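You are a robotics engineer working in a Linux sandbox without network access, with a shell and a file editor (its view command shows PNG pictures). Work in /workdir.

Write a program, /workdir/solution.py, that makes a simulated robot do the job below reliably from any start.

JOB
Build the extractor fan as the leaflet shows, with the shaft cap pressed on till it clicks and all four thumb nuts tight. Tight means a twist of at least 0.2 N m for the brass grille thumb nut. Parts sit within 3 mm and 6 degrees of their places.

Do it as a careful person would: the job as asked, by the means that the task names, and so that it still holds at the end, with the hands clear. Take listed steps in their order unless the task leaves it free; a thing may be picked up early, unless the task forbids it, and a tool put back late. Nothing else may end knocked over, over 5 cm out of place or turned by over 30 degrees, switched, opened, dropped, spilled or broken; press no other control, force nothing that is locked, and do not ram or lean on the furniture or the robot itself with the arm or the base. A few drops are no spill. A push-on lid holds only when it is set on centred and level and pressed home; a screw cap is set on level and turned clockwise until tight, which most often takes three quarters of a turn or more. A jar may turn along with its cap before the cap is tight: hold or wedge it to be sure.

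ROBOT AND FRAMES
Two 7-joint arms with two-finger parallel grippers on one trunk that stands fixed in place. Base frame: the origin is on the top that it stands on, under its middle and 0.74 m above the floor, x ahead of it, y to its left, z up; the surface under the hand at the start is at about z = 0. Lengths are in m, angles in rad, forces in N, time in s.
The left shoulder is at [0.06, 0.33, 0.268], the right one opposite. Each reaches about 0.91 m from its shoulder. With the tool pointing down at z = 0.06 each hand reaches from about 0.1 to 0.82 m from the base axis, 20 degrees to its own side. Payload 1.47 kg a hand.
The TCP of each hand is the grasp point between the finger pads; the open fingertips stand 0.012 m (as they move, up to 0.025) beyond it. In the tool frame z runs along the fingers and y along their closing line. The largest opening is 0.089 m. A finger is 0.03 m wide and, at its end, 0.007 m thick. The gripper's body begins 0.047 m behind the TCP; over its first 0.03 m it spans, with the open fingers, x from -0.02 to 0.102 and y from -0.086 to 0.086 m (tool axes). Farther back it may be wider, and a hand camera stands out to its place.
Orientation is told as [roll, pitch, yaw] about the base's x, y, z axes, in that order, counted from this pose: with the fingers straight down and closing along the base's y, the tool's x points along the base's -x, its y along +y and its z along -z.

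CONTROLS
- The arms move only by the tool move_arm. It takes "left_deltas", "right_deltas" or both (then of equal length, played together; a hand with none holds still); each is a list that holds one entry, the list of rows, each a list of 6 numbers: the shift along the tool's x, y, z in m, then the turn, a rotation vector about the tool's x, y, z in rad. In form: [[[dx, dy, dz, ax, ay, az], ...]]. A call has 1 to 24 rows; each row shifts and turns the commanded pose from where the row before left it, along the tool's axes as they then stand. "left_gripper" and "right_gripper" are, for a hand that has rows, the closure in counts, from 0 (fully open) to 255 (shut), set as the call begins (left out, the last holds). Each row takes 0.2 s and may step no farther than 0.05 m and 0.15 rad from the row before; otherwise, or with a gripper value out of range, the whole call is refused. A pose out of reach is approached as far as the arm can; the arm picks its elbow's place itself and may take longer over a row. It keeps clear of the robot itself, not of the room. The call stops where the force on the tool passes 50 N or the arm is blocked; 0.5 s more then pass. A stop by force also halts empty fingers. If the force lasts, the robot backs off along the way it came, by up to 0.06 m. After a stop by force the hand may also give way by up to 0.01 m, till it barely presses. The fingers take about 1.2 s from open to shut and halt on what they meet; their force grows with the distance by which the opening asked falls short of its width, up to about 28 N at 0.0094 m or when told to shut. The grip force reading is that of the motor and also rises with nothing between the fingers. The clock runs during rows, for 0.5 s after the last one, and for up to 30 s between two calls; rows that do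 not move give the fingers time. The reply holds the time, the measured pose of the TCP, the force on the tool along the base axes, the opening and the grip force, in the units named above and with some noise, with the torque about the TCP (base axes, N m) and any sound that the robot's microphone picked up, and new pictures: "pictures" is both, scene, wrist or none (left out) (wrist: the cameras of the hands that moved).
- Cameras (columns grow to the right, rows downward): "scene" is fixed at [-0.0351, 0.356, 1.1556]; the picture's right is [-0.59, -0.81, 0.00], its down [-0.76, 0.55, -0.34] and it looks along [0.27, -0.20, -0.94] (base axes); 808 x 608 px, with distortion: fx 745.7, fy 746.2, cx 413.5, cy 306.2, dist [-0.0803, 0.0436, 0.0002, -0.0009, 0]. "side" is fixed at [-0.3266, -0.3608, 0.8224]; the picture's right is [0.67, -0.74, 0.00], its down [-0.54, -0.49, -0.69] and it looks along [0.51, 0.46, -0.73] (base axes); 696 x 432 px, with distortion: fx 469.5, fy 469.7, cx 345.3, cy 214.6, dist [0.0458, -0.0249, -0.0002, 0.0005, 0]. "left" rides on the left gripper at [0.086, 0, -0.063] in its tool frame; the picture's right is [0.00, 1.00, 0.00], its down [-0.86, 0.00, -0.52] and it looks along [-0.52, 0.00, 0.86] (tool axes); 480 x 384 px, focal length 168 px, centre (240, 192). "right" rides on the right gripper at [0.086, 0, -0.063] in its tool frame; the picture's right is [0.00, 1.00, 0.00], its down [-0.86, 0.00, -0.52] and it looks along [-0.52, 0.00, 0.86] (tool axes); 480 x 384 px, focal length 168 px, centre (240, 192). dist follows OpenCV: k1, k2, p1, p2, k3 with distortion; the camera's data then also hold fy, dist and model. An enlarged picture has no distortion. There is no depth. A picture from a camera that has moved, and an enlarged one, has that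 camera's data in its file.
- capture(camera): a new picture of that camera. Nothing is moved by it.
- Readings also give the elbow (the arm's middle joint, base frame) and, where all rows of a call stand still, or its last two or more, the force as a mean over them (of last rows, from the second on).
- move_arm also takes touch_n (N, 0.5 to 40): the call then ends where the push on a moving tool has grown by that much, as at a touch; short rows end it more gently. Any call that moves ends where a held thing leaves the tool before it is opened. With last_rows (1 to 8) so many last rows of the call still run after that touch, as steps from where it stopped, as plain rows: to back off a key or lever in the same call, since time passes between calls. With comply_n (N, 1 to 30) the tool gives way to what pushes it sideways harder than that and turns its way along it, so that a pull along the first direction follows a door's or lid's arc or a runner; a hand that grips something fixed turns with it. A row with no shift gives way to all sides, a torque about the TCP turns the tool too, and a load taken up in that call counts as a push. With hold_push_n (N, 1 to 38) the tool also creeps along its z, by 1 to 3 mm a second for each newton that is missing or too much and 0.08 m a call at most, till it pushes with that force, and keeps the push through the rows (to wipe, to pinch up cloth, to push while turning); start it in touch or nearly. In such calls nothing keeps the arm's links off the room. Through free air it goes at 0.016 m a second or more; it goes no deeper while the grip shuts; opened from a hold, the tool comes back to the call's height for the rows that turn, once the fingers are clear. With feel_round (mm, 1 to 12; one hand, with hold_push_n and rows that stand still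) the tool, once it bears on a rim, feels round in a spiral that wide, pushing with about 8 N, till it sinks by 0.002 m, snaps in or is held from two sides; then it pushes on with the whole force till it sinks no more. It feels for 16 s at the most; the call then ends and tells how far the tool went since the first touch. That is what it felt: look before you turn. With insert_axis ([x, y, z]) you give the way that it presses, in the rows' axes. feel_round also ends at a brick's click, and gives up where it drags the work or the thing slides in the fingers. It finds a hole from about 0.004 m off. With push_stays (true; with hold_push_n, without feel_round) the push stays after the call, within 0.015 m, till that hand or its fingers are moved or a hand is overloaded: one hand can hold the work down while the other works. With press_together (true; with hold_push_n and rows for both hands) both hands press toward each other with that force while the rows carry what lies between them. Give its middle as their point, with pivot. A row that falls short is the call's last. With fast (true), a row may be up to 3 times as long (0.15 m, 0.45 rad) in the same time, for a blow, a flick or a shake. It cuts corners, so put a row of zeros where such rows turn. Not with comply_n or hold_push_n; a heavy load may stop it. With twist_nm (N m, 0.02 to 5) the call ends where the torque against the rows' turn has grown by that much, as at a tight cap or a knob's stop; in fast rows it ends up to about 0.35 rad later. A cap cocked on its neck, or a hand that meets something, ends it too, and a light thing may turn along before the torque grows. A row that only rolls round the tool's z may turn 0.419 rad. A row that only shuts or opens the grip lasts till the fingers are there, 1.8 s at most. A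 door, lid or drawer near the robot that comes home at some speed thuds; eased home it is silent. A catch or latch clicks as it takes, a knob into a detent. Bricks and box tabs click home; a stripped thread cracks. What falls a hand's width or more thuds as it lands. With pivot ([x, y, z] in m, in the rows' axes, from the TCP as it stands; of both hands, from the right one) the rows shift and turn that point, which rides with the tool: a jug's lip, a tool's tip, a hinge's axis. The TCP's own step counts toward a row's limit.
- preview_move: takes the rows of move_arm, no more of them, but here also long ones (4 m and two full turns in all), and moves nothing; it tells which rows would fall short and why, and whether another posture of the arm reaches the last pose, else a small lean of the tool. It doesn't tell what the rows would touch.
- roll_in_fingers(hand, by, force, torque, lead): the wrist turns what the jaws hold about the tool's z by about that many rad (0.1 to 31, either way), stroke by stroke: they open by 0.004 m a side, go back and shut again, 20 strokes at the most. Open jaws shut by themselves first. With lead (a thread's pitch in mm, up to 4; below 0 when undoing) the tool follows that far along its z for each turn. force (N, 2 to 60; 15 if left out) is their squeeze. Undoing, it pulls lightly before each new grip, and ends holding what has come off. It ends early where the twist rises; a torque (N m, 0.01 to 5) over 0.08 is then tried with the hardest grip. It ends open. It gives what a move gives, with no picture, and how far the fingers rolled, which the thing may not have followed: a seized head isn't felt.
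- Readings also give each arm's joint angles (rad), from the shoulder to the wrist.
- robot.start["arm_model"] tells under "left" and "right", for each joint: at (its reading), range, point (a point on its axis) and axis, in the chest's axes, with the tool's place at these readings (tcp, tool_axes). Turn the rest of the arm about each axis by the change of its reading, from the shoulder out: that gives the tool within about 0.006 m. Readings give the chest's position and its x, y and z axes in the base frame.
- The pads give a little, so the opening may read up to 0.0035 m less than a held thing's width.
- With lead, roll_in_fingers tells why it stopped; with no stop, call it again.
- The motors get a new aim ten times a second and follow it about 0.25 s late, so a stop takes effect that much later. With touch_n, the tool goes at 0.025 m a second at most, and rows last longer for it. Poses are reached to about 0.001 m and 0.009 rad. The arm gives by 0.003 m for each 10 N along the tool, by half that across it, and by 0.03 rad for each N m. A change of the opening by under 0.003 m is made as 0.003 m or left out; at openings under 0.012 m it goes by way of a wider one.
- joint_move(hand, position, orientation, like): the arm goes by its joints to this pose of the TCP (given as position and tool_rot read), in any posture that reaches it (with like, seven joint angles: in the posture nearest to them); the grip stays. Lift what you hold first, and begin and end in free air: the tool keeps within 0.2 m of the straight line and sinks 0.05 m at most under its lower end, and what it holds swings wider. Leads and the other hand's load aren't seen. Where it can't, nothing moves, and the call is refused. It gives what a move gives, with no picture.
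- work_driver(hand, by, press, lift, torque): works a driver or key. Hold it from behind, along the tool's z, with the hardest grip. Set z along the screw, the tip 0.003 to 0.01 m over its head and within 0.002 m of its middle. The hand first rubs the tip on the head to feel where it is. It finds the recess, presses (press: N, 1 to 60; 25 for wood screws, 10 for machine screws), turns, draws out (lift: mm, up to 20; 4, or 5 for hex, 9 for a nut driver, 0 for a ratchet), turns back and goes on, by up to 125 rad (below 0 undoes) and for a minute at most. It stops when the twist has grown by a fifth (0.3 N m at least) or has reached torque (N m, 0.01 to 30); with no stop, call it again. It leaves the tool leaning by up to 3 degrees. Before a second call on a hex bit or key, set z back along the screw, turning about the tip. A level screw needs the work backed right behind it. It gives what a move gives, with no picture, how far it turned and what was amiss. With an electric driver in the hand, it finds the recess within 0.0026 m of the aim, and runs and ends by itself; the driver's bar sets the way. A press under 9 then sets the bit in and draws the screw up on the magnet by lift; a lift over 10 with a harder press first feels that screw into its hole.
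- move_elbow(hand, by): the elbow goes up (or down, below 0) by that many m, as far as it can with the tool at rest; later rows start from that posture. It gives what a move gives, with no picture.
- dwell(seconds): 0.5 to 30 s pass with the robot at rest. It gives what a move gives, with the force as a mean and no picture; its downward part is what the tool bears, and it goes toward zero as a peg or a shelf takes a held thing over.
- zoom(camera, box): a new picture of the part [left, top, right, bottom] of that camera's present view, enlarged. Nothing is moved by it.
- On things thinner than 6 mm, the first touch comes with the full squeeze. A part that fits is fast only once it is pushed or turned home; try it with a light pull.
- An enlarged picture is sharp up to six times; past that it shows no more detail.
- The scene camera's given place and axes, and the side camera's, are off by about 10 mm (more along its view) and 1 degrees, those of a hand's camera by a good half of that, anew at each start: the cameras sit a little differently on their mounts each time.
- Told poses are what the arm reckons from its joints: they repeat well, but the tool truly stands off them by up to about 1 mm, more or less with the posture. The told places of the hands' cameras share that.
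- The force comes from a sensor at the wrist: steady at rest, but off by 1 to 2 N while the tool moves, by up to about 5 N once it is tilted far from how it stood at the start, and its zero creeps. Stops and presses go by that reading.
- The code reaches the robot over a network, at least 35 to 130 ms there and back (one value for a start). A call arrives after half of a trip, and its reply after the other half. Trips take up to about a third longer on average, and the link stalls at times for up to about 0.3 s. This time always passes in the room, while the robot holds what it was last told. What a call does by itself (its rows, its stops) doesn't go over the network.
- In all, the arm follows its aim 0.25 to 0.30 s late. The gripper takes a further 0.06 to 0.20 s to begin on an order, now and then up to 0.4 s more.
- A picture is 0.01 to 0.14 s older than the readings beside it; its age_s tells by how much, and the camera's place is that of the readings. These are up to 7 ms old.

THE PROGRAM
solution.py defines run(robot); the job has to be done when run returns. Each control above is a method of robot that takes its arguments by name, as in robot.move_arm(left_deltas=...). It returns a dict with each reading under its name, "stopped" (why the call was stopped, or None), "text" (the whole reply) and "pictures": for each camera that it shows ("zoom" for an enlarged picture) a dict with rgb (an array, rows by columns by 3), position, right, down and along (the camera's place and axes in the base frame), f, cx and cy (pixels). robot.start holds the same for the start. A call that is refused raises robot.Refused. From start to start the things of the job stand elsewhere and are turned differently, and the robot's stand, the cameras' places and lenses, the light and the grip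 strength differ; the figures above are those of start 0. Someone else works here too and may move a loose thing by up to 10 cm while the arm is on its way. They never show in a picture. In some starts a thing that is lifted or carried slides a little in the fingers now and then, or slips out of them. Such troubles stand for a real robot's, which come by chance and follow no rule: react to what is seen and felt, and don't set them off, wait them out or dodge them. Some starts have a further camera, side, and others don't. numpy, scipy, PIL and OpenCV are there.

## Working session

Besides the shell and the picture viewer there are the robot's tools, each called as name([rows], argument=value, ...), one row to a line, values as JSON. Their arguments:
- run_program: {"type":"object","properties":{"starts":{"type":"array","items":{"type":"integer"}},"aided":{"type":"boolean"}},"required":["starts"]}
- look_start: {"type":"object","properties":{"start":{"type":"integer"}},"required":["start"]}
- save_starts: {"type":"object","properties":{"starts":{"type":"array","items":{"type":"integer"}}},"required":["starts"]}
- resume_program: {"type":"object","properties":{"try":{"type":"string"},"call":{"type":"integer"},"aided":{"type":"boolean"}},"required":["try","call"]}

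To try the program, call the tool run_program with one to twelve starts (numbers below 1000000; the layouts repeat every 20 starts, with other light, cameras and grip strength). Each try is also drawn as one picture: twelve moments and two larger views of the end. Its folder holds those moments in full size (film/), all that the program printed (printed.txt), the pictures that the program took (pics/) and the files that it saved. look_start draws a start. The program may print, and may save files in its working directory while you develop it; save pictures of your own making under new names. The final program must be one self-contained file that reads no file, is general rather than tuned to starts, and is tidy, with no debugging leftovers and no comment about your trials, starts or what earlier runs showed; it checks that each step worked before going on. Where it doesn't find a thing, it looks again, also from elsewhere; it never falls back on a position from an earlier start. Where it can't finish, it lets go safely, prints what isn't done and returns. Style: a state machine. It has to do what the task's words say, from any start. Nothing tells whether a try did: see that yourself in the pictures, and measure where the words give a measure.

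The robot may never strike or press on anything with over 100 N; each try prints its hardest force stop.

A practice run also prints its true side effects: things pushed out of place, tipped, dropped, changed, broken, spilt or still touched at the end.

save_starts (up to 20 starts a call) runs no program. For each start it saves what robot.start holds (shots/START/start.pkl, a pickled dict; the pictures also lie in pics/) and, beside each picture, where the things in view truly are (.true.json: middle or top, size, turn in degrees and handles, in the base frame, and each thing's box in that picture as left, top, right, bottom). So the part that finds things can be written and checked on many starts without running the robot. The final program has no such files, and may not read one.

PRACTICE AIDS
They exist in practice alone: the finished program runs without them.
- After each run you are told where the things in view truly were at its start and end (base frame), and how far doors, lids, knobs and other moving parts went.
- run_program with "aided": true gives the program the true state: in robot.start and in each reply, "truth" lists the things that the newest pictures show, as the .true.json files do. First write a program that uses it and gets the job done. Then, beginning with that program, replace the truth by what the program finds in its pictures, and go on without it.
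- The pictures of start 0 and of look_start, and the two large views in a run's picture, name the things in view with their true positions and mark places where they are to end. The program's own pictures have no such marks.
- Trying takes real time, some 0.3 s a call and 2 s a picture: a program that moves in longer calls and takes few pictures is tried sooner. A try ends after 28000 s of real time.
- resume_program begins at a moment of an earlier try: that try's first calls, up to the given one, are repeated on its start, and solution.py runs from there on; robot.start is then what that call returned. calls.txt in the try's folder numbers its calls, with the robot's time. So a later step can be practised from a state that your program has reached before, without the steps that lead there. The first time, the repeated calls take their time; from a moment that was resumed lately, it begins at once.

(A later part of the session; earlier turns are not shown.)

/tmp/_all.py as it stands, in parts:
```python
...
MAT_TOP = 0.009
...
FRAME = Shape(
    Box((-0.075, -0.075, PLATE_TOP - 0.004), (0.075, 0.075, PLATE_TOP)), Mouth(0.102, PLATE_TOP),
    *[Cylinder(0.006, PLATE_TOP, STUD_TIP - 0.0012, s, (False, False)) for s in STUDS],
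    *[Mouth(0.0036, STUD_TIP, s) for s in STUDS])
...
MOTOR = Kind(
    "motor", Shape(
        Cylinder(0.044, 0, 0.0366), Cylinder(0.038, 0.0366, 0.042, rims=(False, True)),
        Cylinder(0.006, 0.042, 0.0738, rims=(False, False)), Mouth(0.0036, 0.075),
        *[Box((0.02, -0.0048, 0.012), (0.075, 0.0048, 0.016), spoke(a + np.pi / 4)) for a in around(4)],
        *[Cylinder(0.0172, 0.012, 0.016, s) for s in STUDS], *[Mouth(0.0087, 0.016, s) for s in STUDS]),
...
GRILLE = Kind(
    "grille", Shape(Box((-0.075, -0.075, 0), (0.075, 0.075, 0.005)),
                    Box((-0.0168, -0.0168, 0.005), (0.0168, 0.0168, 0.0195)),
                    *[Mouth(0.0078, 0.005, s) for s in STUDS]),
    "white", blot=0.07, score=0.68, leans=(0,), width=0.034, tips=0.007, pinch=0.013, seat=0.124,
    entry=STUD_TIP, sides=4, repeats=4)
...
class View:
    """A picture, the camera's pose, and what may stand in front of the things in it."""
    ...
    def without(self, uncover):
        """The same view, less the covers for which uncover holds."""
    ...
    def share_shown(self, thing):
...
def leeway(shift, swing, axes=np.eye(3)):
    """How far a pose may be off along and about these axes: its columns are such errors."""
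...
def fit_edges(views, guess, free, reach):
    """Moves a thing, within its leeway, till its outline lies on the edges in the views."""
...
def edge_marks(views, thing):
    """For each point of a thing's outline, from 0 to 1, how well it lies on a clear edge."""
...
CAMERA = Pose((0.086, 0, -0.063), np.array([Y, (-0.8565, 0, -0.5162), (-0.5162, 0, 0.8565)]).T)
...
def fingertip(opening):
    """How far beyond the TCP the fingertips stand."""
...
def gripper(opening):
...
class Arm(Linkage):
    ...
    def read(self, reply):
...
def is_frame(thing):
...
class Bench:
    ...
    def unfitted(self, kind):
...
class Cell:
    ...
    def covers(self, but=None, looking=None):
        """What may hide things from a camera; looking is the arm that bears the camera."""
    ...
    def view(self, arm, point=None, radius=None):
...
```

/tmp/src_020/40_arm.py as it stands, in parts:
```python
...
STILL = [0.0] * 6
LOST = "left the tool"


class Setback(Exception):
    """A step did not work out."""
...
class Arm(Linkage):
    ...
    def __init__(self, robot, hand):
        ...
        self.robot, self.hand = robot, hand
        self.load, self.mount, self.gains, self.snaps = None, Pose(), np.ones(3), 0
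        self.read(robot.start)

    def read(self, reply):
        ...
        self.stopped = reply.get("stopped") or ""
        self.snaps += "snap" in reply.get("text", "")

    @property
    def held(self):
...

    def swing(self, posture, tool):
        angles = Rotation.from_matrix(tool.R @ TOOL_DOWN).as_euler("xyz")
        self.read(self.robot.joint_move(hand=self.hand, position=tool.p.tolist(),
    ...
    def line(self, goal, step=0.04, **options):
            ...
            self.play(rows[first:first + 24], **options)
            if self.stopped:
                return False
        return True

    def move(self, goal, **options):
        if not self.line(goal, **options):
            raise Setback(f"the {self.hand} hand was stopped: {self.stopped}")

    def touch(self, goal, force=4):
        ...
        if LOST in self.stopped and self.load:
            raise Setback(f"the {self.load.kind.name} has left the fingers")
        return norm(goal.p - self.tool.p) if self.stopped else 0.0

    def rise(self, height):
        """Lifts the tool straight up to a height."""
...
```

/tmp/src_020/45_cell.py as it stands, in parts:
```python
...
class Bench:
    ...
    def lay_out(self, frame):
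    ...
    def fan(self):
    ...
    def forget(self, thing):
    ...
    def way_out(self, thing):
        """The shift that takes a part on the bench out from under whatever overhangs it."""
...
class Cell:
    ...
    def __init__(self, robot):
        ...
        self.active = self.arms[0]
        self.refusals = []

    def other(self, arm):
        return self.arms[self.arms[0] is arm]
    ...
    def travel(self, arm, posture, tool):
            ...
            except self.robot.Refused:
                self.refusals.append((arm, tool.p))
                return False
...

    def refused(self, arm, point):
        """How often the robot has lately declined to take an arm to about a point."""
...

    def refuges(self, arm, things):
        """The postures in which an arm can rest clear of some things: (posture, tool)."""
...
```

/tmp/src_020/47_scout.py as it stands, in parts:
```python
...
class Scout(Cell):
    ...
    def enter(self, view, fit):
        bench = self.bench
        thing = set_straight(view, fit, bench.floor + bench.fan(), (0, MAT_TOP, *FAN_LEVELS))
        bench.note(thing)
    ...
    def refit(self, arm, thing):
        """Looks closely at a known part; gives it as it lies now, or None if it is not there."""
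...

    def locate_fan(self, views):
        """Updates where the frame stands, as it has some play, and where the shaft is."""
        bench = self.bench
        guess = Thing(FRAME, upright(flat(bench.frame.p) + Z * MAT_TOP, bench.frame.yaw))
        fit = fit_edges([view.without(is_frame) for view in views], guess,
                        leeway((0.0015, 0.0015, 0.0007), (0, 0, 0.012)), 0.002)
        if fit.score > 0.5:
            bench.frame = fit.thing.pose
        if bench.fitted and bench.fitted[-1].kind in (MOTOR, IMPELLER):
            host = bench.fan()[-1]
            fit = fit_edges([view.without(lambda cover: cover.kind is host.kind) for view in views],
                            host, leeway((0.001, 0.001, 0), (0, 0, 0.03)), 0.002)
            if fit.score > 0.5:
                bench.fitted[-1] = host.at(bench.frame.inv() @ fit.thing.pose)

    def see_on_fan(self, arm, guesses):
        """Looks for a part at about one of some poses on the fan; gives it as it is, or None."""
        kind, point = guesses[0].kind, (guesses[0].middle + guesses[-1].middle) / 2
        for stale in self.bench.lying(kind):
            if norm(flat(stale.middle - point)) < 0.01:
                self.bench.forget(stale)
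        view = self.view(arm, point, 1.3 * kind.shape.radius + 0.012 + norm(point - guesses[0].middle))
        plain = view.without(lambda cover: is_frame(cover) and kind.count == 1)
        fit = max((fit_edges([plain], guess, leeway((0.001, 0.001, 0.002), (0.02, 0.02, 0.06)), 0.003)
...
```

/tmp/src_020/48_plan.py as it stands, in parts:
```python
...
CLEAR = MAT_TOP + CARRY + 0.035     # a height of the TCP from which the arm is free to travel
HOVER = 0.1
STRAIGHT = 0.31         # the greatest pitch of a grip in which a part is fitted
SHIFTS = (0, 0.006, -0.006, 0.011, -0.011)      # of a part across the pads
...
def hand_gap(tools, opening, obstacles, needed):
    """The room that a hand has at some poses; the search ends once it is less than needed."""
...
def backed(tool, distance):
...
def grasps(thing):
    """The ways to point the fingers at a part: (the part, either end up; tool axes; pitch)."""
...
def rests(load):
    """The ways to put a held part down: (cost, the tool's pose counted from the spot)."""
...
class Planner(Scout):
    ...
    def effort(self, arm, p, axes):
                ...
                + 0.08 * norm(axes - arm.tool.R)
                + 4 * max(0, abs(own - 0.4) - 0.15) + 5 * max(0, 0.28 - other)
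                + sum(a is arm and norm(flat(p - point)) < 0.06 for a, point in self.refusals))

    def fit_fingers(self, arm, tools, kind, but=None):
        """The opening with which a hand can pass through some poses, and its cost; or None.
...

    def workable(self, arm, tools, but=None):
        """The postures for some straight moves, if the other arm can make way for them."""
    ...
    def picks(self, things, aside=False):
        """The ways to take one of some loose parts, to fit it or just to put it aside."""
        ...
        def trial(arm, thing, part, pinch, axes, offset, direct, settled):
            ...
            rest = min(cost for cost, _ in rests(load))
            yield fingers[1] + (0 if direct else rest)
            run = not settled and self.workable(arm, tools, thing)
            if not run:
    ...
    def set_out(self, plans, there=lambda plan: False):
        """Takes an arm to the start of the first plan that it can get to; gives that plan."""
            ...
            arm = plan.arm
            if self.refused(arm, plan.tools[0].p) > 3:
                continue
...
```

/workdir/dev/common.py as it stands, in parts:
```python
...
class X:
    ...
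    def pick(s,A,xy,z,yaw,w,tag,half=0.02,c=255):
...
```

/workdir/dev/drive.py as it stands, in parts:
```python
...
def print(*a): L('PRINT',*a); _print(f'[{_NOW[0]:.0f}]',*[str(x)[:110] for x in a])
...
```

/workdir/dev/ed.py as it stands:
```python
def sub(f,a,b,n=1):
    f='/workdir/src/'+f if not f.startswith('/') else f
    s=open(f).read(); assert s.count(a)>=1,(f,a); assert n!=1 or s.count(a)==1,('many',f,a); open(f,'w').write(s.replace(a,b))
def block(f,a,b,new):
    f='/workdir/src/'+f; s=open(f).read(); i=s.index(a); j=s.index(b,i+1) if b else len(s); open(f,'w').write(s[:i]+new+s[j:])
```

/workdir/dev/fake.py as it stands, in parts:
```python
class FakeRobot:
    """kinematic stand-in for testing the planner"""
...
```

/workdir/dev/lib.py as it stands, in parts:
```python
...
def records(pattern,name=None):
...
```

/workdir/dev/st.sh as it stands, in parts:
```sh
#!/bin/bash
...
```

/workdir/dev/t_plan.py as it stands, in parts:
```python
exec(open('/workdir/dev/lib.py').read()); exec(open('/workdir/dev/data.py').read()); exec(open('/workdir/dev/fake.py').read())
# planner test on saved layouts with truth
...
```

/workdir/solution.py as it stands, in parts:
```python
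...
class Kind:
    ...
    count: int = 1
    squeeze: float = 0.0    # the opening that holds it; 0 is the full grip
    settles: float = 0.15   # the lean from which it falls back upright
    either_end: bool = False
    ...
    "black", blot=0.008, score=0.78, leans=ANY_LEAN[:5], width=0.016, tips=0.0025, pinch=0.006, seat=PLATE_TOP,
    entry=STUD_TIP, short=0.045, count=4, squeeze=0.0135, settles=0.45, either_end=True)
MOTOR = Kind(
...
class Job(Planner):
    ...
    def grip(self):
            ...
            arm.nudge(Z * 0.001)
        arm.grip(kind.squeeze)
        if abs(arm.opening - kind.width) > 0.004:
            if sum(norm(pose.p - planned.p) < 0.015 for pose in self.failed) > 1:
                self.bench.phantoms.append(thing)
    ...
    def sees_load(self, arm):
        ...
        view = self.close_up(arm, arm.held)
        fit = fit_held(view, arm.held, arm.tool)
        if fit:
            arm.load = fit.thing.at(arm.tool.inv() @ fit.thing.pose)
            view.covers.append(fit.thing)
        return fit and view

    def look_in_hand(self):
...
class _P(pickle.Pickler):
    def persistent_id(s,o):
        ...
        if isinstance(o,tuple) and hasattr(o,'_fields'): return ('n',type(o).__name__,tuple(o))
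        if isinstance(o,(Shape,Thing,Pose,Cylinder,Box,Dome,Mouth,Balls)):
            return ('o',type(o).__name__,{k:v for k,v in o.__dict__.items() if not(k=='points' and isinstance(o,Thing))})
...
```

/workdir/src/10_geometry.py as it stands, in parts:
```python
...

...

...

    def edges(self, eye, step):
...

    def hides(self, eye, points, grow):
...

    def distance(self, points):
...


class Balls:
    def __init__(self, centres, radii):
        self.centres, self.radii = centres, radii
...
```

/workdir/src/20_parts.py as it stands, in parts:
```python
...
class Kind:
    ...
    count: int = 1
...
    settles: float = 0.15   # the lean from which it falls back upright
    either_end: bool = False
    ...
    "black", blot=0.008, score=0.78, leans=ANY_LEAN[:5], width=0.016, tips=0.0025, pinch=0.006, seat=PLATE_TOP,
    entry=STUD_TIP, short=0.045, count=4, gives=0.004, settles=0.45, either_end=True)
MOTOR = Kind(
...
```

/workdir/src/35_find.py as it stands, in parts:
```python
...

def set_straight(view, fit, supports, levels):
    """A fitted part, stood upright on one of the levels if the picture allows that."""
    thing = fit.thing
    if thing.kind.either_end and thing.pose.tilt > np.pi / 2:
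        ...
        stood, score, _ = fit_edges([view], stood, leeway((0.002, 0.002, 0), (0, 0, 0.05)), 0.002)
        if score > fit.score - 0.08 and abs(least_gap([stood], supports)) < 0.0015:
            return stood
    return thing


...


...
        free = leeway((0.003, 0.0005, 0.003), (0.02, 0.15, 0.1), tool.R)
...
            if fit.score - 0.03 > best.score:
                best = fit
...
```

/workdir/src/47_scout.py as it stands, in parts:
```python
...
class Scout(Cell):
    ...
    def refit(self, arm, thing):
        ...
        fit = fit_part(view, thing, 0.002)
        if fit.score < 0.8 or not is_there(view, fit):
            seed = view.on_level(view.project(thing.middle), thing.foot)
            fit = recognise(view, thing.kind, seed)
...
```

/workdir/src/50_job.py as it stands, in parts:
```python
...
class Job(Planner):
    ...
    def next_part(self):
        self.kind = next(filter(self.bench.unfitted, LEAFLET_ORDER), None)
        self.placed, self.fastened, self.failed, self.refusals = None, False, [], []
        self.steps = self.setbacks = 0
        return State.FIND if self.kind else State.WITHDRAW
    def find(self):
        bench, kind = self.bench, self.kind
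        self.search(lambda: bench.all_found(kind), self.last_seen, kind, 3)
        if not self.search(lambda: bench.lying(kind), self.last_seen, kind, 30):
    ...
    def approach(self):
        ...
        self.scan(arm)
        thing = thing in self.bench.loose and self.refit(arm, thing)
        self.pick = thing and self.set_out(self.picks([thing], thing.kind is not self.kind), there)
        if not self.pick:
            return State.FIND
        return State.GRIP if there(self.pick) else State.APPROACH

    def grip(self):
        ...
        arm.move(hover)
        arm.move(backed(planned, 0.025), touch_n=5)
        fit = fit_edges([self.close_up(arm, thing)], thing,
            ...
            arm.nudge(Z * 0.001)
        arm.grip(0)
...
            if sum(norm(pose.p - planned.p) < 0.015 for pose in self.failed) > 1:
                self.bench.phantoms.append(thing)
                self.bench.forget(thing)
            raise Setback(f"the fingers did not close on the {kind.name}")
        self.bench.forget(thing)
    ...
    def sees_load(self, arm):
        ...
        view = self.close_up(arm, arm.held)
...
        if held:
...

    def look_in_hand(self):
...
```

```bash
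cd /workdir && cp -r src /tmp/src_020 && cat > /tmp/e1.py <<'E'
exec(open('/workdir/dev/ed.py').read())
# oval grommet, full grip
sub('10_geometry.py','''class Balls:
''','''class Squashed:
    """A solid that is narrowed along its y."""

    def __init__(self, solid, share):
        self.solid, self.scale = solid, vec(1, share, 1)
        self.points = solid.points * self.scale

    def edges(self, eye, step):
        return [np.hstack([e[:, :3] * self.scale, unit(e[:, 3:] * self.scale)])
                for e in self.solid.edges(eye / self.scale, step)]

    def hides(self, eye, points, grow):
        return self.solid.hides(eye / self.scale, points / self.scale, grow)

    def distance(self, points):
        return self.solid.distance(points / self.scale)


class Balls:
''')
sub('20_parts.py','''    squeeze: float = 0.0    # the opening that holds it; 0 is the full grip
''','''    gives: float = 0.0      # by how much the grip squashes it
''')
sub('20_parts.py','squeeze=0.0135','gives=0.004')
block('35_find.py','def fit_held(',None,'''def squashed(held, tool, opening):
    """A soft part as it looks between the fingers."""
    body, *rest = held.shape.solids
    shape = Shape(Squashed(body, min(1, (opening + 0.0003) / held.kind.width)), *rest)
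    x, y, _ = tool.R[:, 1] @ held.pose.R
    return Thing(shape, held.pose @ upright((0, 0, 0), np.arctan2(-x, y)), held.kind)


def fit_held(view, held, tool, opening):
    """A part between the fingers, where it may have slid, as the view shows it; or None."""
    kind = held.kind
    if kind.gives:
        held = squashed(held, tool, opening)
    free = leeway((0.0008, 0.0003, 0.0008), (0.01, 0.03, 0.04), tool.R)
    best = fit_edges([view], held, free, 0.002)
    if best.score < kind.score:
        pinch = held.pose.out(Z * kind.pinch)
        free = leeway((0.003, 0.0005, 0.003), (0.02, 0.15, 0.1), tool.R)
        for x, z, swing in itertools.product((-1, 0, 1), repeat=3):
            slid = held.pose.turned(0.3 * swing * tool.R[:, 1], pinch)
            fit = fit_edges([view], held.at(slid.shifted(0.005 * tool.R @ (x, 0, z))), free, 0.003)
            if fit.score - 0.03 > best.score:
                best = fit
    return kind.at(best.thing.pose) if best.score > kind.score - 0.15 else None
''')
sub('50_job.py','''        fit = fit_held(view, arm.held, arm.tool)
        if fit:
            arm.load = fit.thing.at(arm.tool.inv() @ fit.thing.pose)
            view.covers.append(fit.thing)
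        return fit and view
''','''        held = fit_held(view, arm.held, arm.tool, arm.opening)
        if held:
            arm.load = held.at(arm.tool.inv() @ held.pose)
            view.covers.append(held)
        return held and view
''')
sub('50_job.py','''        arm.grip(kind.squeeze)
        if abs(arm.opening - kind.width) > 0.004:
''','''        arm.grip(0)
        if not -0.004 - kind.gives < arm.opening - kind.width < 0.004:
''')
E
python /tmp/e1.py && sed -i 's/Mouth,Balls))/Mouth,Balls,Squashed))/' dev/hook.py && cat > /tmp/t1.py <<'E'
exec(open('/workdir/dev/lib.py').read())
ims=[]
# replay at the old squeeze: drift of the in-hand estimate from the pre-grip estimate, round model vs oval
for pat in ('020_start40','020_start49','020_start44','020_start41'):
    last=None; out=[]
    for r in records(pat,'fit_held'):
        v,held,tool=r[2]
        if held.kind is not GROMMET or not r[3]: continue
        new=last is None or norm((tool.inv()@held.pose).p-last)>1e-5
        last=(tool.inv()@r[3].thing.pose).p
        if not new: continue
        row=[]
        for op in (0.016,0.0145,0.0138,0.013):
            h=held
            for _ in range(3): h=fit_held(v,h,tool,op)
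            row.append(((tool.into(h.pose.p)-tool.into(held.pose.p))*1e3).round(1)[[0,2]].tolist()+[round(edge_marks([v],squashed(h,tool,op)).mean(),2)])
        print(pat[-2:],row)
# full grip pictures of run 006
d=glob.glob('/workdir/runs/006*')[0]
for n in (39,42,45,48,58,61,64):
    pic=json.load(open(f'{d}/pics/{n:03d}_zoom.json')); pic['rgb']=np.array(Image.open(f'{d}/pics/{n:03d}_zoom.png').convert('RGB'))
    v=View(pic); tool=v.told@CAMERA.inv(); op=0.0147 if n==48 else 0.0116
    v.covers=[Thing(gripper(op),tool)]
    held=GROMMET.at(tool@Pose((0,0,fingertip(op)+0.0025),TOOL_DOWN)); row=[]
    for o in (op-0.001,op,op+0.001,op+0.002):
        f=fit_edges([v],squashed(held,tool,o),leeway(0.004,0.03,tool.R),0.004); f=fit_edges([v],f.thing,leeway(0.004,0.03,tool.R),0.002)
        row.append((tool.into(f.thing.pose.p)*1e3).round(1).tolist()+[round(f.score,2)])
        if o==op: ims.append(draw(v,[f.thing],1,gamma=0.45))
    print(n,row)
mont(ims[:4],4,480)
E
OMP_NUM_THREADS=1 python /tmp/t1.py 2>&1 | sed 's/np.float64//g'
```

```text
40 [[-1.2, 0.9, (0.81)], [-0.0, -0.2, (0.84)], [1.0, -1.1, (0.8)], [6.9, -5.9, (0.81)]]
40 [[-1.1, 0.4, (0.82)], [0.2, -0.8, (0.86)], [0.2, -0.8, (0.8)], [13.3, -14.6, (0.81)]]
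40 [[-0.7, 0.6, (0.82)], [0.7, -0.8, (0.84)], [1.0, -1.0, (0.8)], [7.8, -6.6, (0.8)]]
40 [[-1.2, 0.4, (0.81)], [-0.2, -0.6, (0.83)], [5.6, -5.2, (0.84)], [7.1, -6.6, (0.83)]]
49 [[-1.2, 1.3, (0.82)], [-0.0, -0.0, (0.85)], [0.7, -0.7, (0.84)], [5.5, -4.9, (0.78)]]
49 [[-1.9, 1.4, (0.83)], [-0.6, 0.0, (0.85)], [0.2, -0.8, (0.82)], [4.6, -4.6, (0.79)]]
49 [[-0.6, 0.6, (0.86)], [0.5, -0.6, (0.85)], [4.8, -4.2, (0.8)], [6.0, -5.4, (0.79)]]
49 [[-0.9, -0.1, (0.88)], [0.3, -1.4, (0.88)], [0.9, -2.0, (0.84)], [6.2, -6.6, (0.84)]]
44 [[-1.0, 0.3, (0.82)], [0.7, -1.2, (0.82)], [4.2, -3.9, (0.83)], [6.9, -6.4, (0.76)]]
44 [[-1.0, 1.8, (0.84)], [0.3, 0.5, (0.84)], [1.0, -0.1, (0.79)], [6.2, -4.5, (0.84)]]
44 [[-0.8, 0.3, (0.84)], [0.4, -0.9, (0.88)], [0.8, -1.3, (0.82)], [1.1, -1.5, (0.8)]]
44 [[-0.7, 0.5, (0.84)], [0.6, -0.8, (0.84)], [3.9, -3.4, (0.81)], [7.2, -6.4, (0.79)]]
41 [[-0.8, 0.5, (0.84)], [0.2, -0.4, (0.89)], [0.8, -0.9, (0.86)], [0.9, -1.0, (0.8)]]
41 [[-0.4, 0.4, (0.86)], [0.9, -0.7, (0.88)], [1.3, -1.1, (0.84)], [1.3, -1.1, (0.8)]]
39 [[-3.3, 0.0, 30.2, (0.56)], [-3.6, 0.4, 30.6, (0.59)], [-5.1, 0.4, 31.8, (0.58)], [-6.7, 0.4, 33.1, (0.59)]]
42 [[4.4, -2.5, 23.5, (0.58)], [6.7, -2.4, 20.4, (0.62)], [6.8, -2.9, 20.4, (0.62)], [6.4, -3.4, 20.8, (0.62)]]
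45 [[11.2, -2.1, 15.4, (0.57)], [8.5, -2.4, 18.6, (0.56)], [9.0, -3.0, 18.2, (0.56)], [10.4, -1.1, 16.6, (0.44)]]
48 [[9.7, -2.1, 17.2, (0.54)], [9.0, -2.5, 18.0, (0.53)], [10.2, -0.1, 16.9, (0.45)], [10.2, -0.1, 16.9, (0.45)]]
58 [[6.4, -1.9, 21.4, (0.52)], [1.8, -2.2, 26.8, (0.54)], [6.2, -2.8, 21.9, (0.54)], [-0.0, -0.9, 27.7, (0.43)]]
61 [[4.2, -2.6, 24.3, (0.64)], [4.3, -2.2, 24.5, (0.65)], [3.8, -3.6, 25.4, (0.62)], [2.6, -3.1, 26.0, (0.65)]]
64 [[10.7, -2.1, 16.8, (0.55)], [9.2, -2.5, 18.6, (0.54)], [8.5, -3.0, 19.4, (0.53)], [9.7, -3.4, 18.1, (0.54)]]
```

View /workdir/v/a.png

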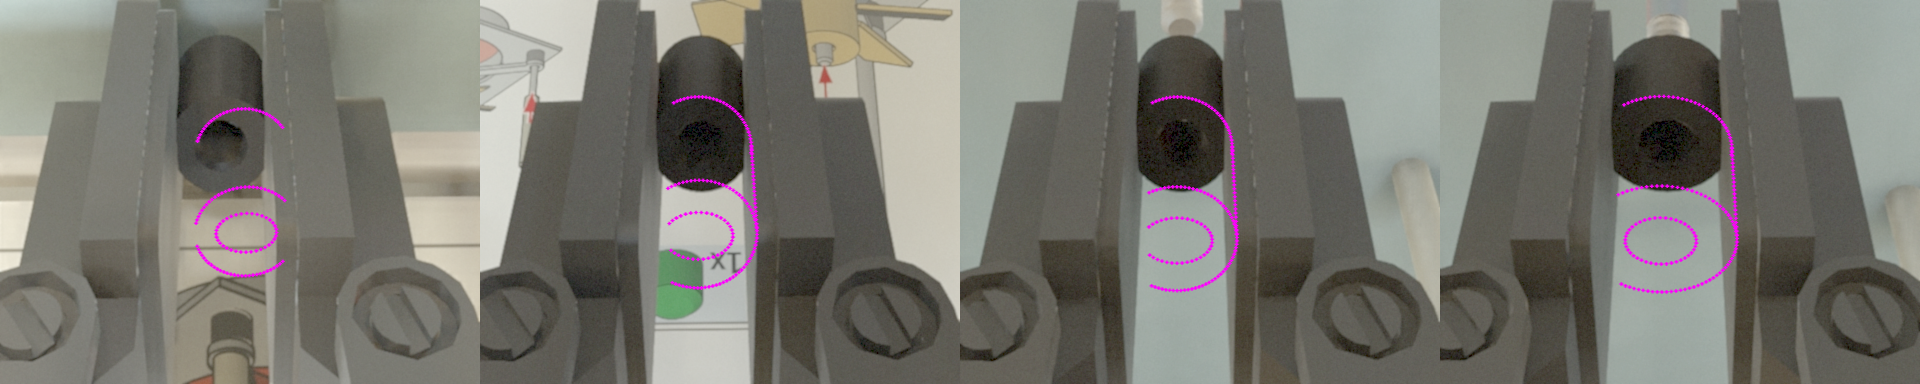

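```bash
cd /workdir && cat > /tmp/e1.py <<'E'
exec(open('/workdir/dev/ed.py').read())
sub('35_find.py','(opening + 0.0003) / held.kind.width','(opening + 0.0014) / held.kind.width')
sub('35_find.py','''    free = leeway((0.0008, 0.0003, 0.0008), (0.01, 0.03, 0.04), tool.R)
    best = fit_edges([view], held, free, 0.002)
    if best.score < kind.score:
''','''    free = leeway((0.0008, 0.0003, 0.0001 if kind.gives else 0.0008), (0.01, 0.03, 0.04), tool.R)
    best = fit_edges([view], held, free, 0.002)
    if best.score < kind.score - (0.1 if kind.gives else 0):
''')
# known parts
sub('47_scout.py','''        if fit.score < 0.8 or not is_there(view, fit):
''','''        plain = fit.score > 0.86 and view.share_shown(fit.thing) > 0.35
        if not plain and (fit.score < 0.8 or not is_there(view, fit)):
''')
sub('47_scout.py','''                bench.forget(thing)
        view.covers, fan''','''                self.refit(arm, thing)
        view.covers, fan''')
sub('50_job.py','''        thing = thing in self.bench.loose and self.refit(arm, thing)
        self.pick = thing and self.set_out(self.picks([thing], thing.kind is not self.kind), there)
        if not self.pick:
            return State.FIND
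''','''        thing, planned = self.refit(arm, thing), self.pick.tools[1]
        self.pick = thing and self.set_out(self.picks([thing], thing.kind is not self.kind), there)
        if not self.pick:
            self.failed.append(planned)
            return State.FIND
''')
sub('50_job.py','''self.last_seen, kind, 3)''','''self.last_seen, kind if self.setbacks else None, 3)''')
# blocked views cost
sub('48_plan.py','''    def workable(self''','''    def share_hidden(self, thing, tool):
        """How much of a part other things hide from a hand's camera, on its way in to a pose."""
        points = thing.points[::1 + len(thing.points) // 30]
        others = [other for other in self.bench.fan() + self.bench.loose if other is not thing]
        return max(np.any([other.hides((backed(tool, d) @ CAMERA).p, points) for other in others], 0).mean()
                   for d in (HOVER, NEAR))

    def workable(self''')
sub('48_plan.py','''HOVER = 0.1
''','''HOVER = 0.1             # the distances from a grip at which the hand stops to look
NEAR = 0.025
''')
sub('48_plan.py','''            yield fingers[1] + (0 if direct else rest)
''','''            yield fingers[1] + (0 if direct else rest) + 5 * self.share_hidden(thing, tool)
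''')
sub('50_job.py','backed(planned, 0.025)','backed(planned, NEAR)')
# moves that fall short
sub('40_arm.py','''        self.snaps += "snap" in reply.get("text", "")
''','''        self.snaps += "snap" in reply.get("text", "")
        self.fell_short = "out of reach" in reply.get("text", "")
''')
sub('40_arm.py','''        self.load, self.mount, self.gains, self.snaps = None, Pose(), np.ones(3), 0
''','''        self.load, self.mount, self.gains, self.snaps = None, Pose(), np.ones(3), 0
        self.refusals = []      # the points to which the robot has lately declined to go
''')
sub('40_arm.py','''            if self.stopped:
                return False
        return True
''','''            if self.stopped:
                return False
        if self.fell_short and norm(goal.p - self.tool.p) > 0.003:
            self.refusals += [goal.p] * 2
            self.stopped = OUT_OF_REACH
        return not self.stopped
''')
sub('40_arm.py','''LOST = "left the tool"
''','''LOST = "left the tool"
OUT_OF_REACH = "the pose is out of its reach"
''')
sub('40_arm.py','''            raise Setback(f"the {self.load.kind.name} has left the fingers")
''','''            raise Setback(f"the {self.load.kind.name} has left the fingers")
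        if self.stopped is OUT_OF_REACH:
            raise Setback(f"the {self.hand} hand was stopped: {self.stopped}")
''')
sub('40_arm.py','''    def swing(self, posture, tool):
''','''    def refused(self, point):
        """How often the robot has lately declined to take the tool to about a point."""
        return sum(norm(flat(p - point)) < 0.05 for p in self.refusals)

    def swing(self, posture, tool):
''')
sub('45_cell.py','''        self.refusals = []

''','''
''')
sub('45_cell.py','self.refusals.append((arm, tool.p))','arm.refusals.append(tool.p)')
block('45_cell.py','    def refused(self, arm, point):','    def refuges(','')
sub('48_plan.py','''                + 4 * max(0, abs(own - 0.4) - 0.15) + 5 * max(0, 0.28 - other)
                + sum(a is arm and norm(flat(p - point)) < 0.06 for a, point in self.refusals))
''','''                + 4 * max(0, abs(own - 0.4) - 0.15) + 5 * max(0, 0.28 - other)
                + 60 * max(0, 0.17 - other) + 1.5 * arm.refused(p))
''')
sub('48_plan.py','self.refused(arm, plan.tools[0].p) > 3','arm.refused(plan.tools[0].p) > 4')
sub('50_job.py','''        self.placed, self.fastened, self.failed, self.refusals = None, False, [], []
''','''        self.placed, self.fastened, self.failed = None, False, []
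        for arm in self.arms:
            arm.refusals.clear()
''')
E
python /tmp/e1.py && cat > /tmp/t2.py <<'E'
exec(open('/workdir/dev/lib.py').read()); exec(open('/workdir/dev/fake.py').read())
S=list(records('020_start44','state'))[-1]
r=FakeRobot(4); J=Job(r); b=J.bench; b.lay_out(S[2]); b.loose=[t for t in S[3] if t.kind is not GROMMET]; b.fitted=S[4]; b.fixtures+=S[5]
g=[x[3].thing for x in records('020_start44','recognise') if x[3] and x[3].thing.kind is GROMMET and norm(x[3].thing.middle[:2]-(0.264,-0.028))<0.01][-1]
print(g.middle,g.pose.axis,g.foot,[(t.kind.name,t.middle.round(3)) for t in b.loose if norm(t.middle-g.middle)<0.13])
b.loose.append(g); print('way out',b.way_out(g))
t0=time.time(); p=next(J.picks([g]),None); print(time.time()-t0,p and (p.arm.hand,p.tools[1].p,p.tools[1].R,p.direct))
import collections
C=collections.Counter()
arm=J.arms[0]
for part,axes,pitch in grasps(g):
    pinch=part.pose.out(Z*GROMMET.pinch)
    for depth in (0.0035,0.001):
      for along in SHIFTS:
        tool=Pose(pinch+axes@(along,0,depth-fingertip(0.016)),axes); load=part.at(tool.inv()@part.pose)
        tools=[backed(tool,HOVER),tool,tool.shifted(Z*0.17)]
        if hand_gap([tool],0.016,b.floor,0.0011)<0.0011: C['floor']+=1; continue
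        if not J.fit_fingers(arm,tools[:2],GROMMET,g): C['in']+=1; continue
        if not J.fit_fingers(arm,tools,GROMMET,g): C['up']+=1; continue
        C[('rest',round(min(c for c,_ in rests(load)),0))]+=1
print(C)
E
OMP_NUM_THREADS=1 python /tmp/t2.py
```

```text
[ 0.2641 -0.0282  0.0143] [0.0252 0.9997 0.0057] 0.006311519747369947 []
way out None
2.243551731109619 None
Counter({'floor': 2750, 'in': 90})
```

```bash
cd /workdir && cat > /tmp/e1.py <<'E'
exec(open('/workdir/dev/ed.py').read())
sub('35_find.py','''            return stood
    return thing
''','''            return stood
    sight = view.camera.p - thing.middle
    sunk = -0.0007 - least_gap([thing], supports[:2])
    return thing.at(thing.pose.shifted(sight / sight[2] * max(sunk, 0)))
''')
sub('35_find.py','''def set_straight(view, fit, supports, levels):
    """A fitted part, stood upright on one of the levels if the picture allows that."""
''','''def set_straight(view, fit, floor, fan, levels):
    """A part stood upright on one of the levels if the picture allows, and not sunk in the floor."""
''')
sub('35_find.py','least_gap([stood], supports)','least_gap([stood], floor + fan)')
sub('35_find.py','supports[:2]','floor')
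sub('47_scout.py','bench.floor + bench.fan(), (0','bench.floor, bench.fan(), (0')
# the fan's place, with the grille on
block('47_scout.py','    def locate_fan(self, views):','        if bench.fitted and bench.fitted[-1].kind in (MOTOR','''    def locate_fan(self, views):
        """Updates where the frame stands, as it has some play, and where the shaft is."""
        def fit_from(pose, kind, reach, free):
            thing = kind.at(pose.shifted(Z * kind.seat)) if kind else Thing(FRAME, pose)
            plain = [view.without(lambda cover: cover.kind is kind if kind else is_frame(cover))
                     for view in views]
            return fit_edges(plain, thing, free, reach)

        def level(pose):
            return upright(flat(pose.p) + Z * MAT_TOP, pose.yaw)

        bench = self.bench
        guide = None if bench.unfitted(GRILLE) else GRILLE      # it hides most of the frame
        play = leeway((0.0015, 0.0015, 0.0007), (0, 0, 0.015))
        fit = max((fit_from(level(pose), guide, reach, play)
                   for pose, reach in ((bench.frame, 0.002), (bench.origin, 0.0035))),
                  key=lambda fit: fit.score)
        if fit.score > 0.5 and guide:
            bench.frame = fit.thing.pose.shifted(-Z * GRILLE.seat)
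            fit = fit_from(bench.frame, None, 0.0008, leeway((0.0004, 0.0004, 0), (0, 0, 0.003)))
        if fit.score > 0.5:
            bench.frame = fit.thing.pose
''')
E
python /tmp/e1.py && sed -i 's/^b.loose.append(g); print/g=g.at(g.pose.shifted(Z*(0.0083-g.foot)))\nb.loose.append(g); print/' /tmp/t2.py && OMP_NUM_THREADS=1 python /tmp/t2.py; cat > /tmp/t1.py <<'E'
exec(open('/workdir/dev/lib.py').read()); exec(open('/workdir/dev/fake.py').read())
for pat,org in (('020_start40',(0.28,0.21)),('020_start49',(0.28,0.11))):
    J=Job(FakeRobot(4)); b=J.bench; b.lay_out(upright((*org,0))); b.fitted=[GRILLE.at(Pose(Z*GRILLE.seat))]
    R=[r for r in records(pat,'locate_fan') if r[2][1].shape is FRAME and any(c.kind is GRILLE for c in r[2][0][0].covers)]
    for r in R[:22]:
        views=r[2][0]
        for v in views:
            v.covers=[GRILLE.at(b.frame.shifted(Z*GRILLE.seat)) if c.kind is GRILLE else c for c in v.covers]
        J.locate_fan(views)
        g=fit_edges([v.without(lambda c:c.kind is GRILLE) for v in views],GRILLE.at(b.frame.shifted(Z*GRILLE.seat)),leeway(0.0015,(0,0,0.015)),0.002)
        print(pat[-2:],len(views),'old',r[3].thing.pose.p,round(r[3].thing.pose.yaw,3),round(r[3].score,2),'new',b.frame.p,round(b.frame.yaw,3),'grille',g.thing.pose.p,round(g.thing.pose.yaw,3),round(g.score,2))
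E
OMP_NUM_THREADS=1 python /tmp/t1.py | sed 's/0\.\([0-9]\)/.\1/g; s/  */ /g'
```

```text
[ 0.2641 -0.0282  0.0143] [0.0252 0.9997 0.0057] 0.006311519747369947 []
way out None
4.63658332824707 ('left', array([ 0.2638, -0.0395,  0.0383]), array([[-0.0246, -0.9997,  0.0058],
       [-0.9733,  0.0252,  0.228 ],
       [-0.2281,  0.    , -0.9736]]), np.False_)
Counter({'floor': 2602, 'in': 236, ('rest', 4): 1, ('rest', np.float64(2.0)): 1})
40 1 old [.2796 .2095 .0087] -.012 .93 new [.28 .21 .009] .0 grille [.2801 .2097 .1332] -.004 .27
40 2 old [.2799 .2097 .009 ] -.012 .89 new [.28 .21 .009] .0 grille [.2802 .2102 .1342] -.011 .3
40 2 old [.28 .2099 .0091] -.013 .91 new [.28 .21 .009] .0 grille [.2801 .2108 .1333] .0 .29
40 1 old [.2786 .2103 .0094] -.015 .84 new [.28 .21 .009] .0 grille [.2804 .2101 .1322] -.009 .26
40 2 old [.279 .21 .0105] -.018 .78 new [.28 .21 .009] .0 grille [.28 .2101 .1318] -.008 .24
40 2 old [.2794 .2107 .0095] -.019 .81 new [.28 .21 .009] .0 grille [.28 .2107 .135 ] -.011 .27
40 1 old [.2803 .21 .0087] -.015 .9 new [.28 .21 .009] .0 grille [.2811 .2096 .1339] -.011 .45
40 2 old [.2811 .2102 .0083] -.018 .77 new [.28 .21 .009] .0 grille [.281 .2108 .1298] -.012 .44
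40 2 old [.2813 .2098 .0088] -.018 .9 new [.28 .21 .009] .0 grille [.2803 .21 .1338] -.015 .33
40 1 old [.2794 .2097 .0089] -.018 .9 new [.28 .21 .009] .0 grille [.2802 .2099 .1315] .002 .27
40 2 old [.2797 .2094 .0082] -.021 .83 new [.28 .21 .009] .0 grille [.2806 .2105 .1321] -.006 .26
40 2 old [.2795 .2095 .0086] -.017 .87 new [.28 .21 .009] .0 grille [.2792 .2103 .1345] -.014 .3
40 1 old [.2806 .2114 .0089] -.018 .85 new [.28 .21 .009] .0 grille [.2801 .21 .1332] -.011 .28
40 2 old [.2806 .2109 .0096] -.019 .79 new [.28 .21 .009] .0 grille [.2801 .21 .1329] -.01 .27
40 1 old [.2804 .2109 .009 ] -.02 .86 new [.28 .21 .009] .0 grille [.2797 .2103 .1335] -.003 .3
40 2 old [.2805 .2105 .0095] -.023 .83 new [.28 .21 .009] .0 grille [.2803 .2099 .1341] -.001 .3
40 2 old [.2805 .2099 .0089] -.026 .87 new [.28 .21 .009] .0 grille [.2814 .2097 .1341] -.023 .43
40 1 old [.2793 .2098 .0092] -.026 .89 new [.28 .21 .009] .0 grille [.2798 .2098 .1326] -.012 .34
40 2 old [.2795 .2098 .009 ] -.026 .87 new [.28 .21 .009] .0 grille [.2803 .2094 .1334] -.01 .34
40 2 old [.2797 .21 .0089] -.026 .89 new [.28 .21 .009] .0 grille [.2809 .2099 .1323] -.011 .37
40 1 old [.279 .21 .009] -.026 .87 new [.28 .21 .009] .0 grille [.2801 .21 .1323] -.013 .38
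40 2 old [.2795 .2101 .0092] -.026 .84 new [.28 .21 .009] .0 grille [.2804 .2101 .1331] -.012 .35
49 1 old [.28 .1101 .0091] -.006 .95 new [.28 .11 .009] .0 grille [.2808 .11 .1326] .003 .25
49 2 old [.2797 .1103 .0088] -.006 .91 new [.28 .11 .009] .0 grille [.281 .1094 .1339] .004 .28
49 2 old [.2798 .1102 .0086] -.004 .91 new [.28 .11 .009] .0 grille [.2797 .1097 .1337] -.001 .3
49 1 old [.2795 .1101 .009 ] -.005 .9 new [.28 .11 .009] .0 grille [.2791 .1095 .1325] -.014 .27
49 2 old [.2795 .1101 .0089] -.005 .9 new [.28 .11 .009] .0 grille [.2793 .1092 .1318] -.017 .28
49 2 old [.2801 .1105 .0088] -.003 .86 new [.28 .11 .009] .0 grille [.2806 .1093 .1331] -.003 .28
49 1 old [.2809 .1106 .0087] -.001 .91 new [.28 .11 .009] .0 grille [.2799 .1101 .1326] -.004 .27
49 2 old [.2808 .1101 .009 ] .001 .87 new [.28 .11 .009] .0 grille [.28 .1103 .1324] -.009 .27
49 2 old [.2804 .11 .0088] .001 .88 new [.28 .11 .009] .0 grille [.2804 .1106 .1343] .004 .26
49 1 old [.2802 .1099 .0092] -.002 .84 new [.28 .11 .009] .0 grille [.2805 .1095 .1314] -.007 .33
49 2 old [.2801 .1099 .0094] .0 .84 new [.28 .11 .009] .0 grille [.2805 .1113 .1344] .021 .31
49 2 old [.2799 .1099 .009 ] -.001 .88 new [.28 .11 .009] .0 grille [.2794 .1096 .1349] -.004 .28
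49 1 old [.2799 .1088 .0091] .011 .88 new [.28 .11 .009] .0 grille [.2807 .1127 .1318] .004 .41
49 2 old [.28 .1086 .0096] .015 .86 new [.28 .11 .009] .0 grille [.2802 .1117 .1335] -.02 .34
49 2 old [.2803 .1093 .0089] .008 .88 new [.28 .11 .009] .0 grille [.2812 .1101 .1335] .01 .33
49 1 old [.2803 .11 .0091] -.004 .9 new [.28 .11 .009] .0 grille [.2799 .1108 .1343] -.004 .28
49 2 old [.2802 .1101 .009 ] -.005 .88 new [.28 .11 .009] .0 grille [.2797 .1104 .1347] -.002 .29
49 2 old [.2801 .1101 .0091] -.005 .9 new [.28 .11 .009] .0 grille [.2817 .1104 .1344] -.005 .39
49 1 old [.28 .1099 .0089] -.006 .9 new [.28 .11 .009] .0 grille [.2804 .1099 .1341] .006 .25
49 2 old [.2802 .1101 .009 ] -.006 .86 new [.28 .11 .009] .0 grille [.2804 .1099 .1338] .009 .25
49 2 old [.2804 .1101 .0089] -.006 .9 new [.28 .11 .009] .0 grille [.2801 .1101 .1344] -.005 .25
49 2 old [.2804 .11 .0087] -.006 .89 new [.28 .11 .009] .0 grille [.2819 .1101 .1357] -.006 .38
```

```bash
cd /workdir && sed -i 's/any(c.kind is GRILLE for c in r\[2\]\[0\]\[0\].covers)/any(c.kind is GRILLE and abs(c.pose.p[2]-0.133)<0.003 for c in r[2][0][0].covers)/; s/R\[:22\]/R[:(24 if "40" in pat else 17)]/; s/,.grille.,g.thing.pose.p,round(g.thing.pose.yaw,3),round(g.score,2))/,round(g.score,2))/' /tmp/t1.py && OMP_NUM_THREADS=1 python /tmp/t1.py | sed 's/0\.\([0-9]\)/.\1/g; s/  */ /g'
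```

```text
40 2 old [.2811 .2095 .0093] -.003 .93 new [.2811 .2095 .009 ] -.003 .85
40 1 old [.2805 .21 .009 ] -.006 .8 new [.2804 .2104 .0094] -.008 .91
40 2 old [.2805 .2103 .0093] -.006 .79 new [.2805 .2105 .009 ] -.009 .87
40 2 old [.2804 .21 .0095] -.006 .87 new [.2804 .21 .0093] -.007 .9
40 2 old [.2795 .2107 .0089] -.013 .83 new [.2797 .2108 .0094] -.013 .74
40 1 old [.2818 .2094 .0098] -.015 .8 new [.282 .2094 .0093] -.014 .82
40 2 old [.2817 .2095 .0098] -.016 .79 new [.2817 .2095 .0093] -.016 .78
40 2 old [.2813 .2099 .0098] -.012 .84 new [.2812 .2101 .0092] -.011 .93
40 2 old [.2813 .2094 .0095] -.03 .81 new [.2814 .2096 .0092] -.032 .86
40 1 old [.2802 .2093 .009 ] -.025 .91 new [.2799 .2093 .0089] -.029 .9
40 2 old [.2805 .2094 .0098] -.026 .91 new [.2798 .2096 .0087] -.032 .86
40 2 old [.2805 .2094 .009 ] -.026 .0 new [.28 .2103 .0091] -.031 .92
40 2 old [.2792 .2092 .009 ] -.032 .71 new [.2811 .2099 .0093] -.011 .86
40 1 old [.2783 .2096 .009 ] -.034 .76 new [.2811 .2111 .009 ] -.029 .83
40 2 old [.2786 .2093 .0094] -.034 .68 new [.2814 .2108 .009 ] -.027 .82
40 2 old [.2785 .2093 .0089] -.035 .66 new [.2811 .2111 .0089] -.028 .83
40 2 old [.2783 .2096 .009 ] -.034 .75 new [.2813 .211 .009 ] -.027 .82
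40 1 old [.2788 .2099 .0093] -.052 .62 new [.2812 .2114 .009 ] -.027 .83
40 2 old [.2787 .2098 .0087] -.058 .64 new [.2819 .2112 .0093] -.028 .8
40 2 old [.2788 .2097 .0091] -.058 .63 new [.2813 .2113 .0093] -.027 .79
40 2 old [.2787 .2097 .0087] -.059 .64 new [.2814 .2113 .0092] -.028 .79
40 1 old [.2781 .2099 .0088] -.058 .66 new [.2812 .2114 .0092] -.028 .84
40 2 old [.2783 .2099 .0089] -.057 .65 new [.2818 .2113 .0094] -.03 .81
40 2 old [.2787 .2099 .009 ] -.057 .65 new [.2815 .2114 .0095] -.028 .76
49 2 old [.2813 .109 .0093] .018 .94 new [.2813 .109 .0092] .018 .86
49 1 old [.2804 .1099 .0096] .006 .96 new [.2805 .1099 .0098] .006 .82
49 2 old [.28 .1099 .0094] .004 .93 new [.281 .1099 .0097] .006 .79
49 2 old [.28 .1103 .0091] .004 .88 new [.28 .1103 .0091] .003 .83
49 2 old [.2803 .1107 .0089] -.007 .8 new [.2803 .1109 .0093] -.009 .9
49 1 old [.2811 .1101 .0091] -.004 .77 new [.2811 .1108 .0095] -.013 .88
49 2 old [.2808 .1103 .0093] -.005 .74 new [.281 .1104 .0093] -.008 .88
49 2 old [.2807 .1102 .0091] -.006 .71 new [.2807 .1111 .0094] -.014 .83
49 2 old [.2806 .1105 .0086] -.01 .88 new [.2806 .1103 .0093] -.01 .84
49 1 old [.2802 .1102 .0091] -.008 .88 new [.2802 .1102 .009 ] -.009 .84
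49 2 old [.28 .1102 .0093] -.008 .88 new [.28 .1101 .0091] -.009 .81
49 2 old [.2799 .1103 .0087] -.004 .75 new [.2799 .1104 .0089] -.006 .85
49 2 old [.2803 .1103 .009 ] -.004 .92 new [.2803 .111 .0092] -.011 .88
49 1 old [.2806 .1096 .0094] .005 .94 new [.2804 .1097 .0089] .004 .88
49 2 old [.2801 .1097 .0097] .007 .9 new [.2802 .1097 .0087] .006 .86
49 2 old [.2806 .11 .0091] .002 .85 new [.2805 .11 .0092] .002 .82
49 2 old [.2806 .11 .009 ] .002 .0 new [.2812 .1097 .0091] .002 .91
```

```bash
cd /workdir && grep -il "feel_round" runs/*/solution.py | head; grep -n "twist left\|twist right" runs/020_start49/log.txt | awk '{printf "%s ", $NF}' | sed 's/0\././g' | cut -c1-900; echo; dev/st.sh 020_start49 0 9999 2000
```

```text
.0500 .0700 .1000 .0100 -.0100 .0000 .0500 .1200 .1300 .1800 .2000 .2400 .2200 .3200 .2500 .2100 .1900 .2100 .1900 .1600 .0500 .0000 -.0200 -.0700 .2700 -.0700 .0700 .0900 .1400 .1200 .1100 .2300 .2600 .3400 .0500 .0900 .1000 .2700 .1600 .2700 .2600 .2700 .2800 .1000 .1700 .2500 .2200 .3200 .2800 .2400 .2200 .1500 .1200 .1000 .0700 -.0200 .0300 .2100 .2800 .1800 .1600 .1100 .0600 .0100 .0500 -.1100 .1100 .3000 

None:set_@0 
flap:find@309 appr@312 grip@321 fit@330 chec@366 
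grommet:find@367 appr@370 grip@372 fit@382 chec@416 
find@417 appr@422 grip@427 fit@436 chec@475 
find@476 appr@483 grip@486 [GRIP: the left hand was stopped: stopped in row 3 ] reco@495 find@500 appr@532 grip@536 fit@549 chec@584 
find@585 appr@595 grip@601 fit@613 chec@631 
motor:find@632 appr@635 grip@640 fit@651 chec@675 
impeller:find@676 appr@679 grip@682 fit@694 chec@766 pres@768 chec@875 
cap:find@877 appr@884 grip@889 fit@898 chec@986 pres@988 chec@1041 
sleeve:find@1043 appr@1046 grip@1049 fit@1061 chec@1136 
find@1137 appr@1140 grip@1142 fit@1153 chec@1183 
find@1184 appr@1188 grip@1196 fit@1206 chec@1233 
find@1234 appr@1247 grip@1259 fit@1275 chec@1498 
grille:find@1499 appr@1502 grip@1504 fit@1516 chec@1540 
nut:find@1541 appr@1544 grip@1546 fit@1560 chec@1585 scre@1585 chec@2090 
find@2091 appr@2097 grip@2099 fit@2112 chec@2128 scre@2129 chec@2443 
find@2444 appr@2506 grip@2516 fit@2528 chec@2600 scre@2601 chec@2930 
find@2930 appr@2951 appr@2966 grip@2972 set_@2982 find@2994 appr@2995 grip@2996 fit@3009 chec@3030 scre@3031 chec@3426 
None:with@3427 [The fan is built.] 
```

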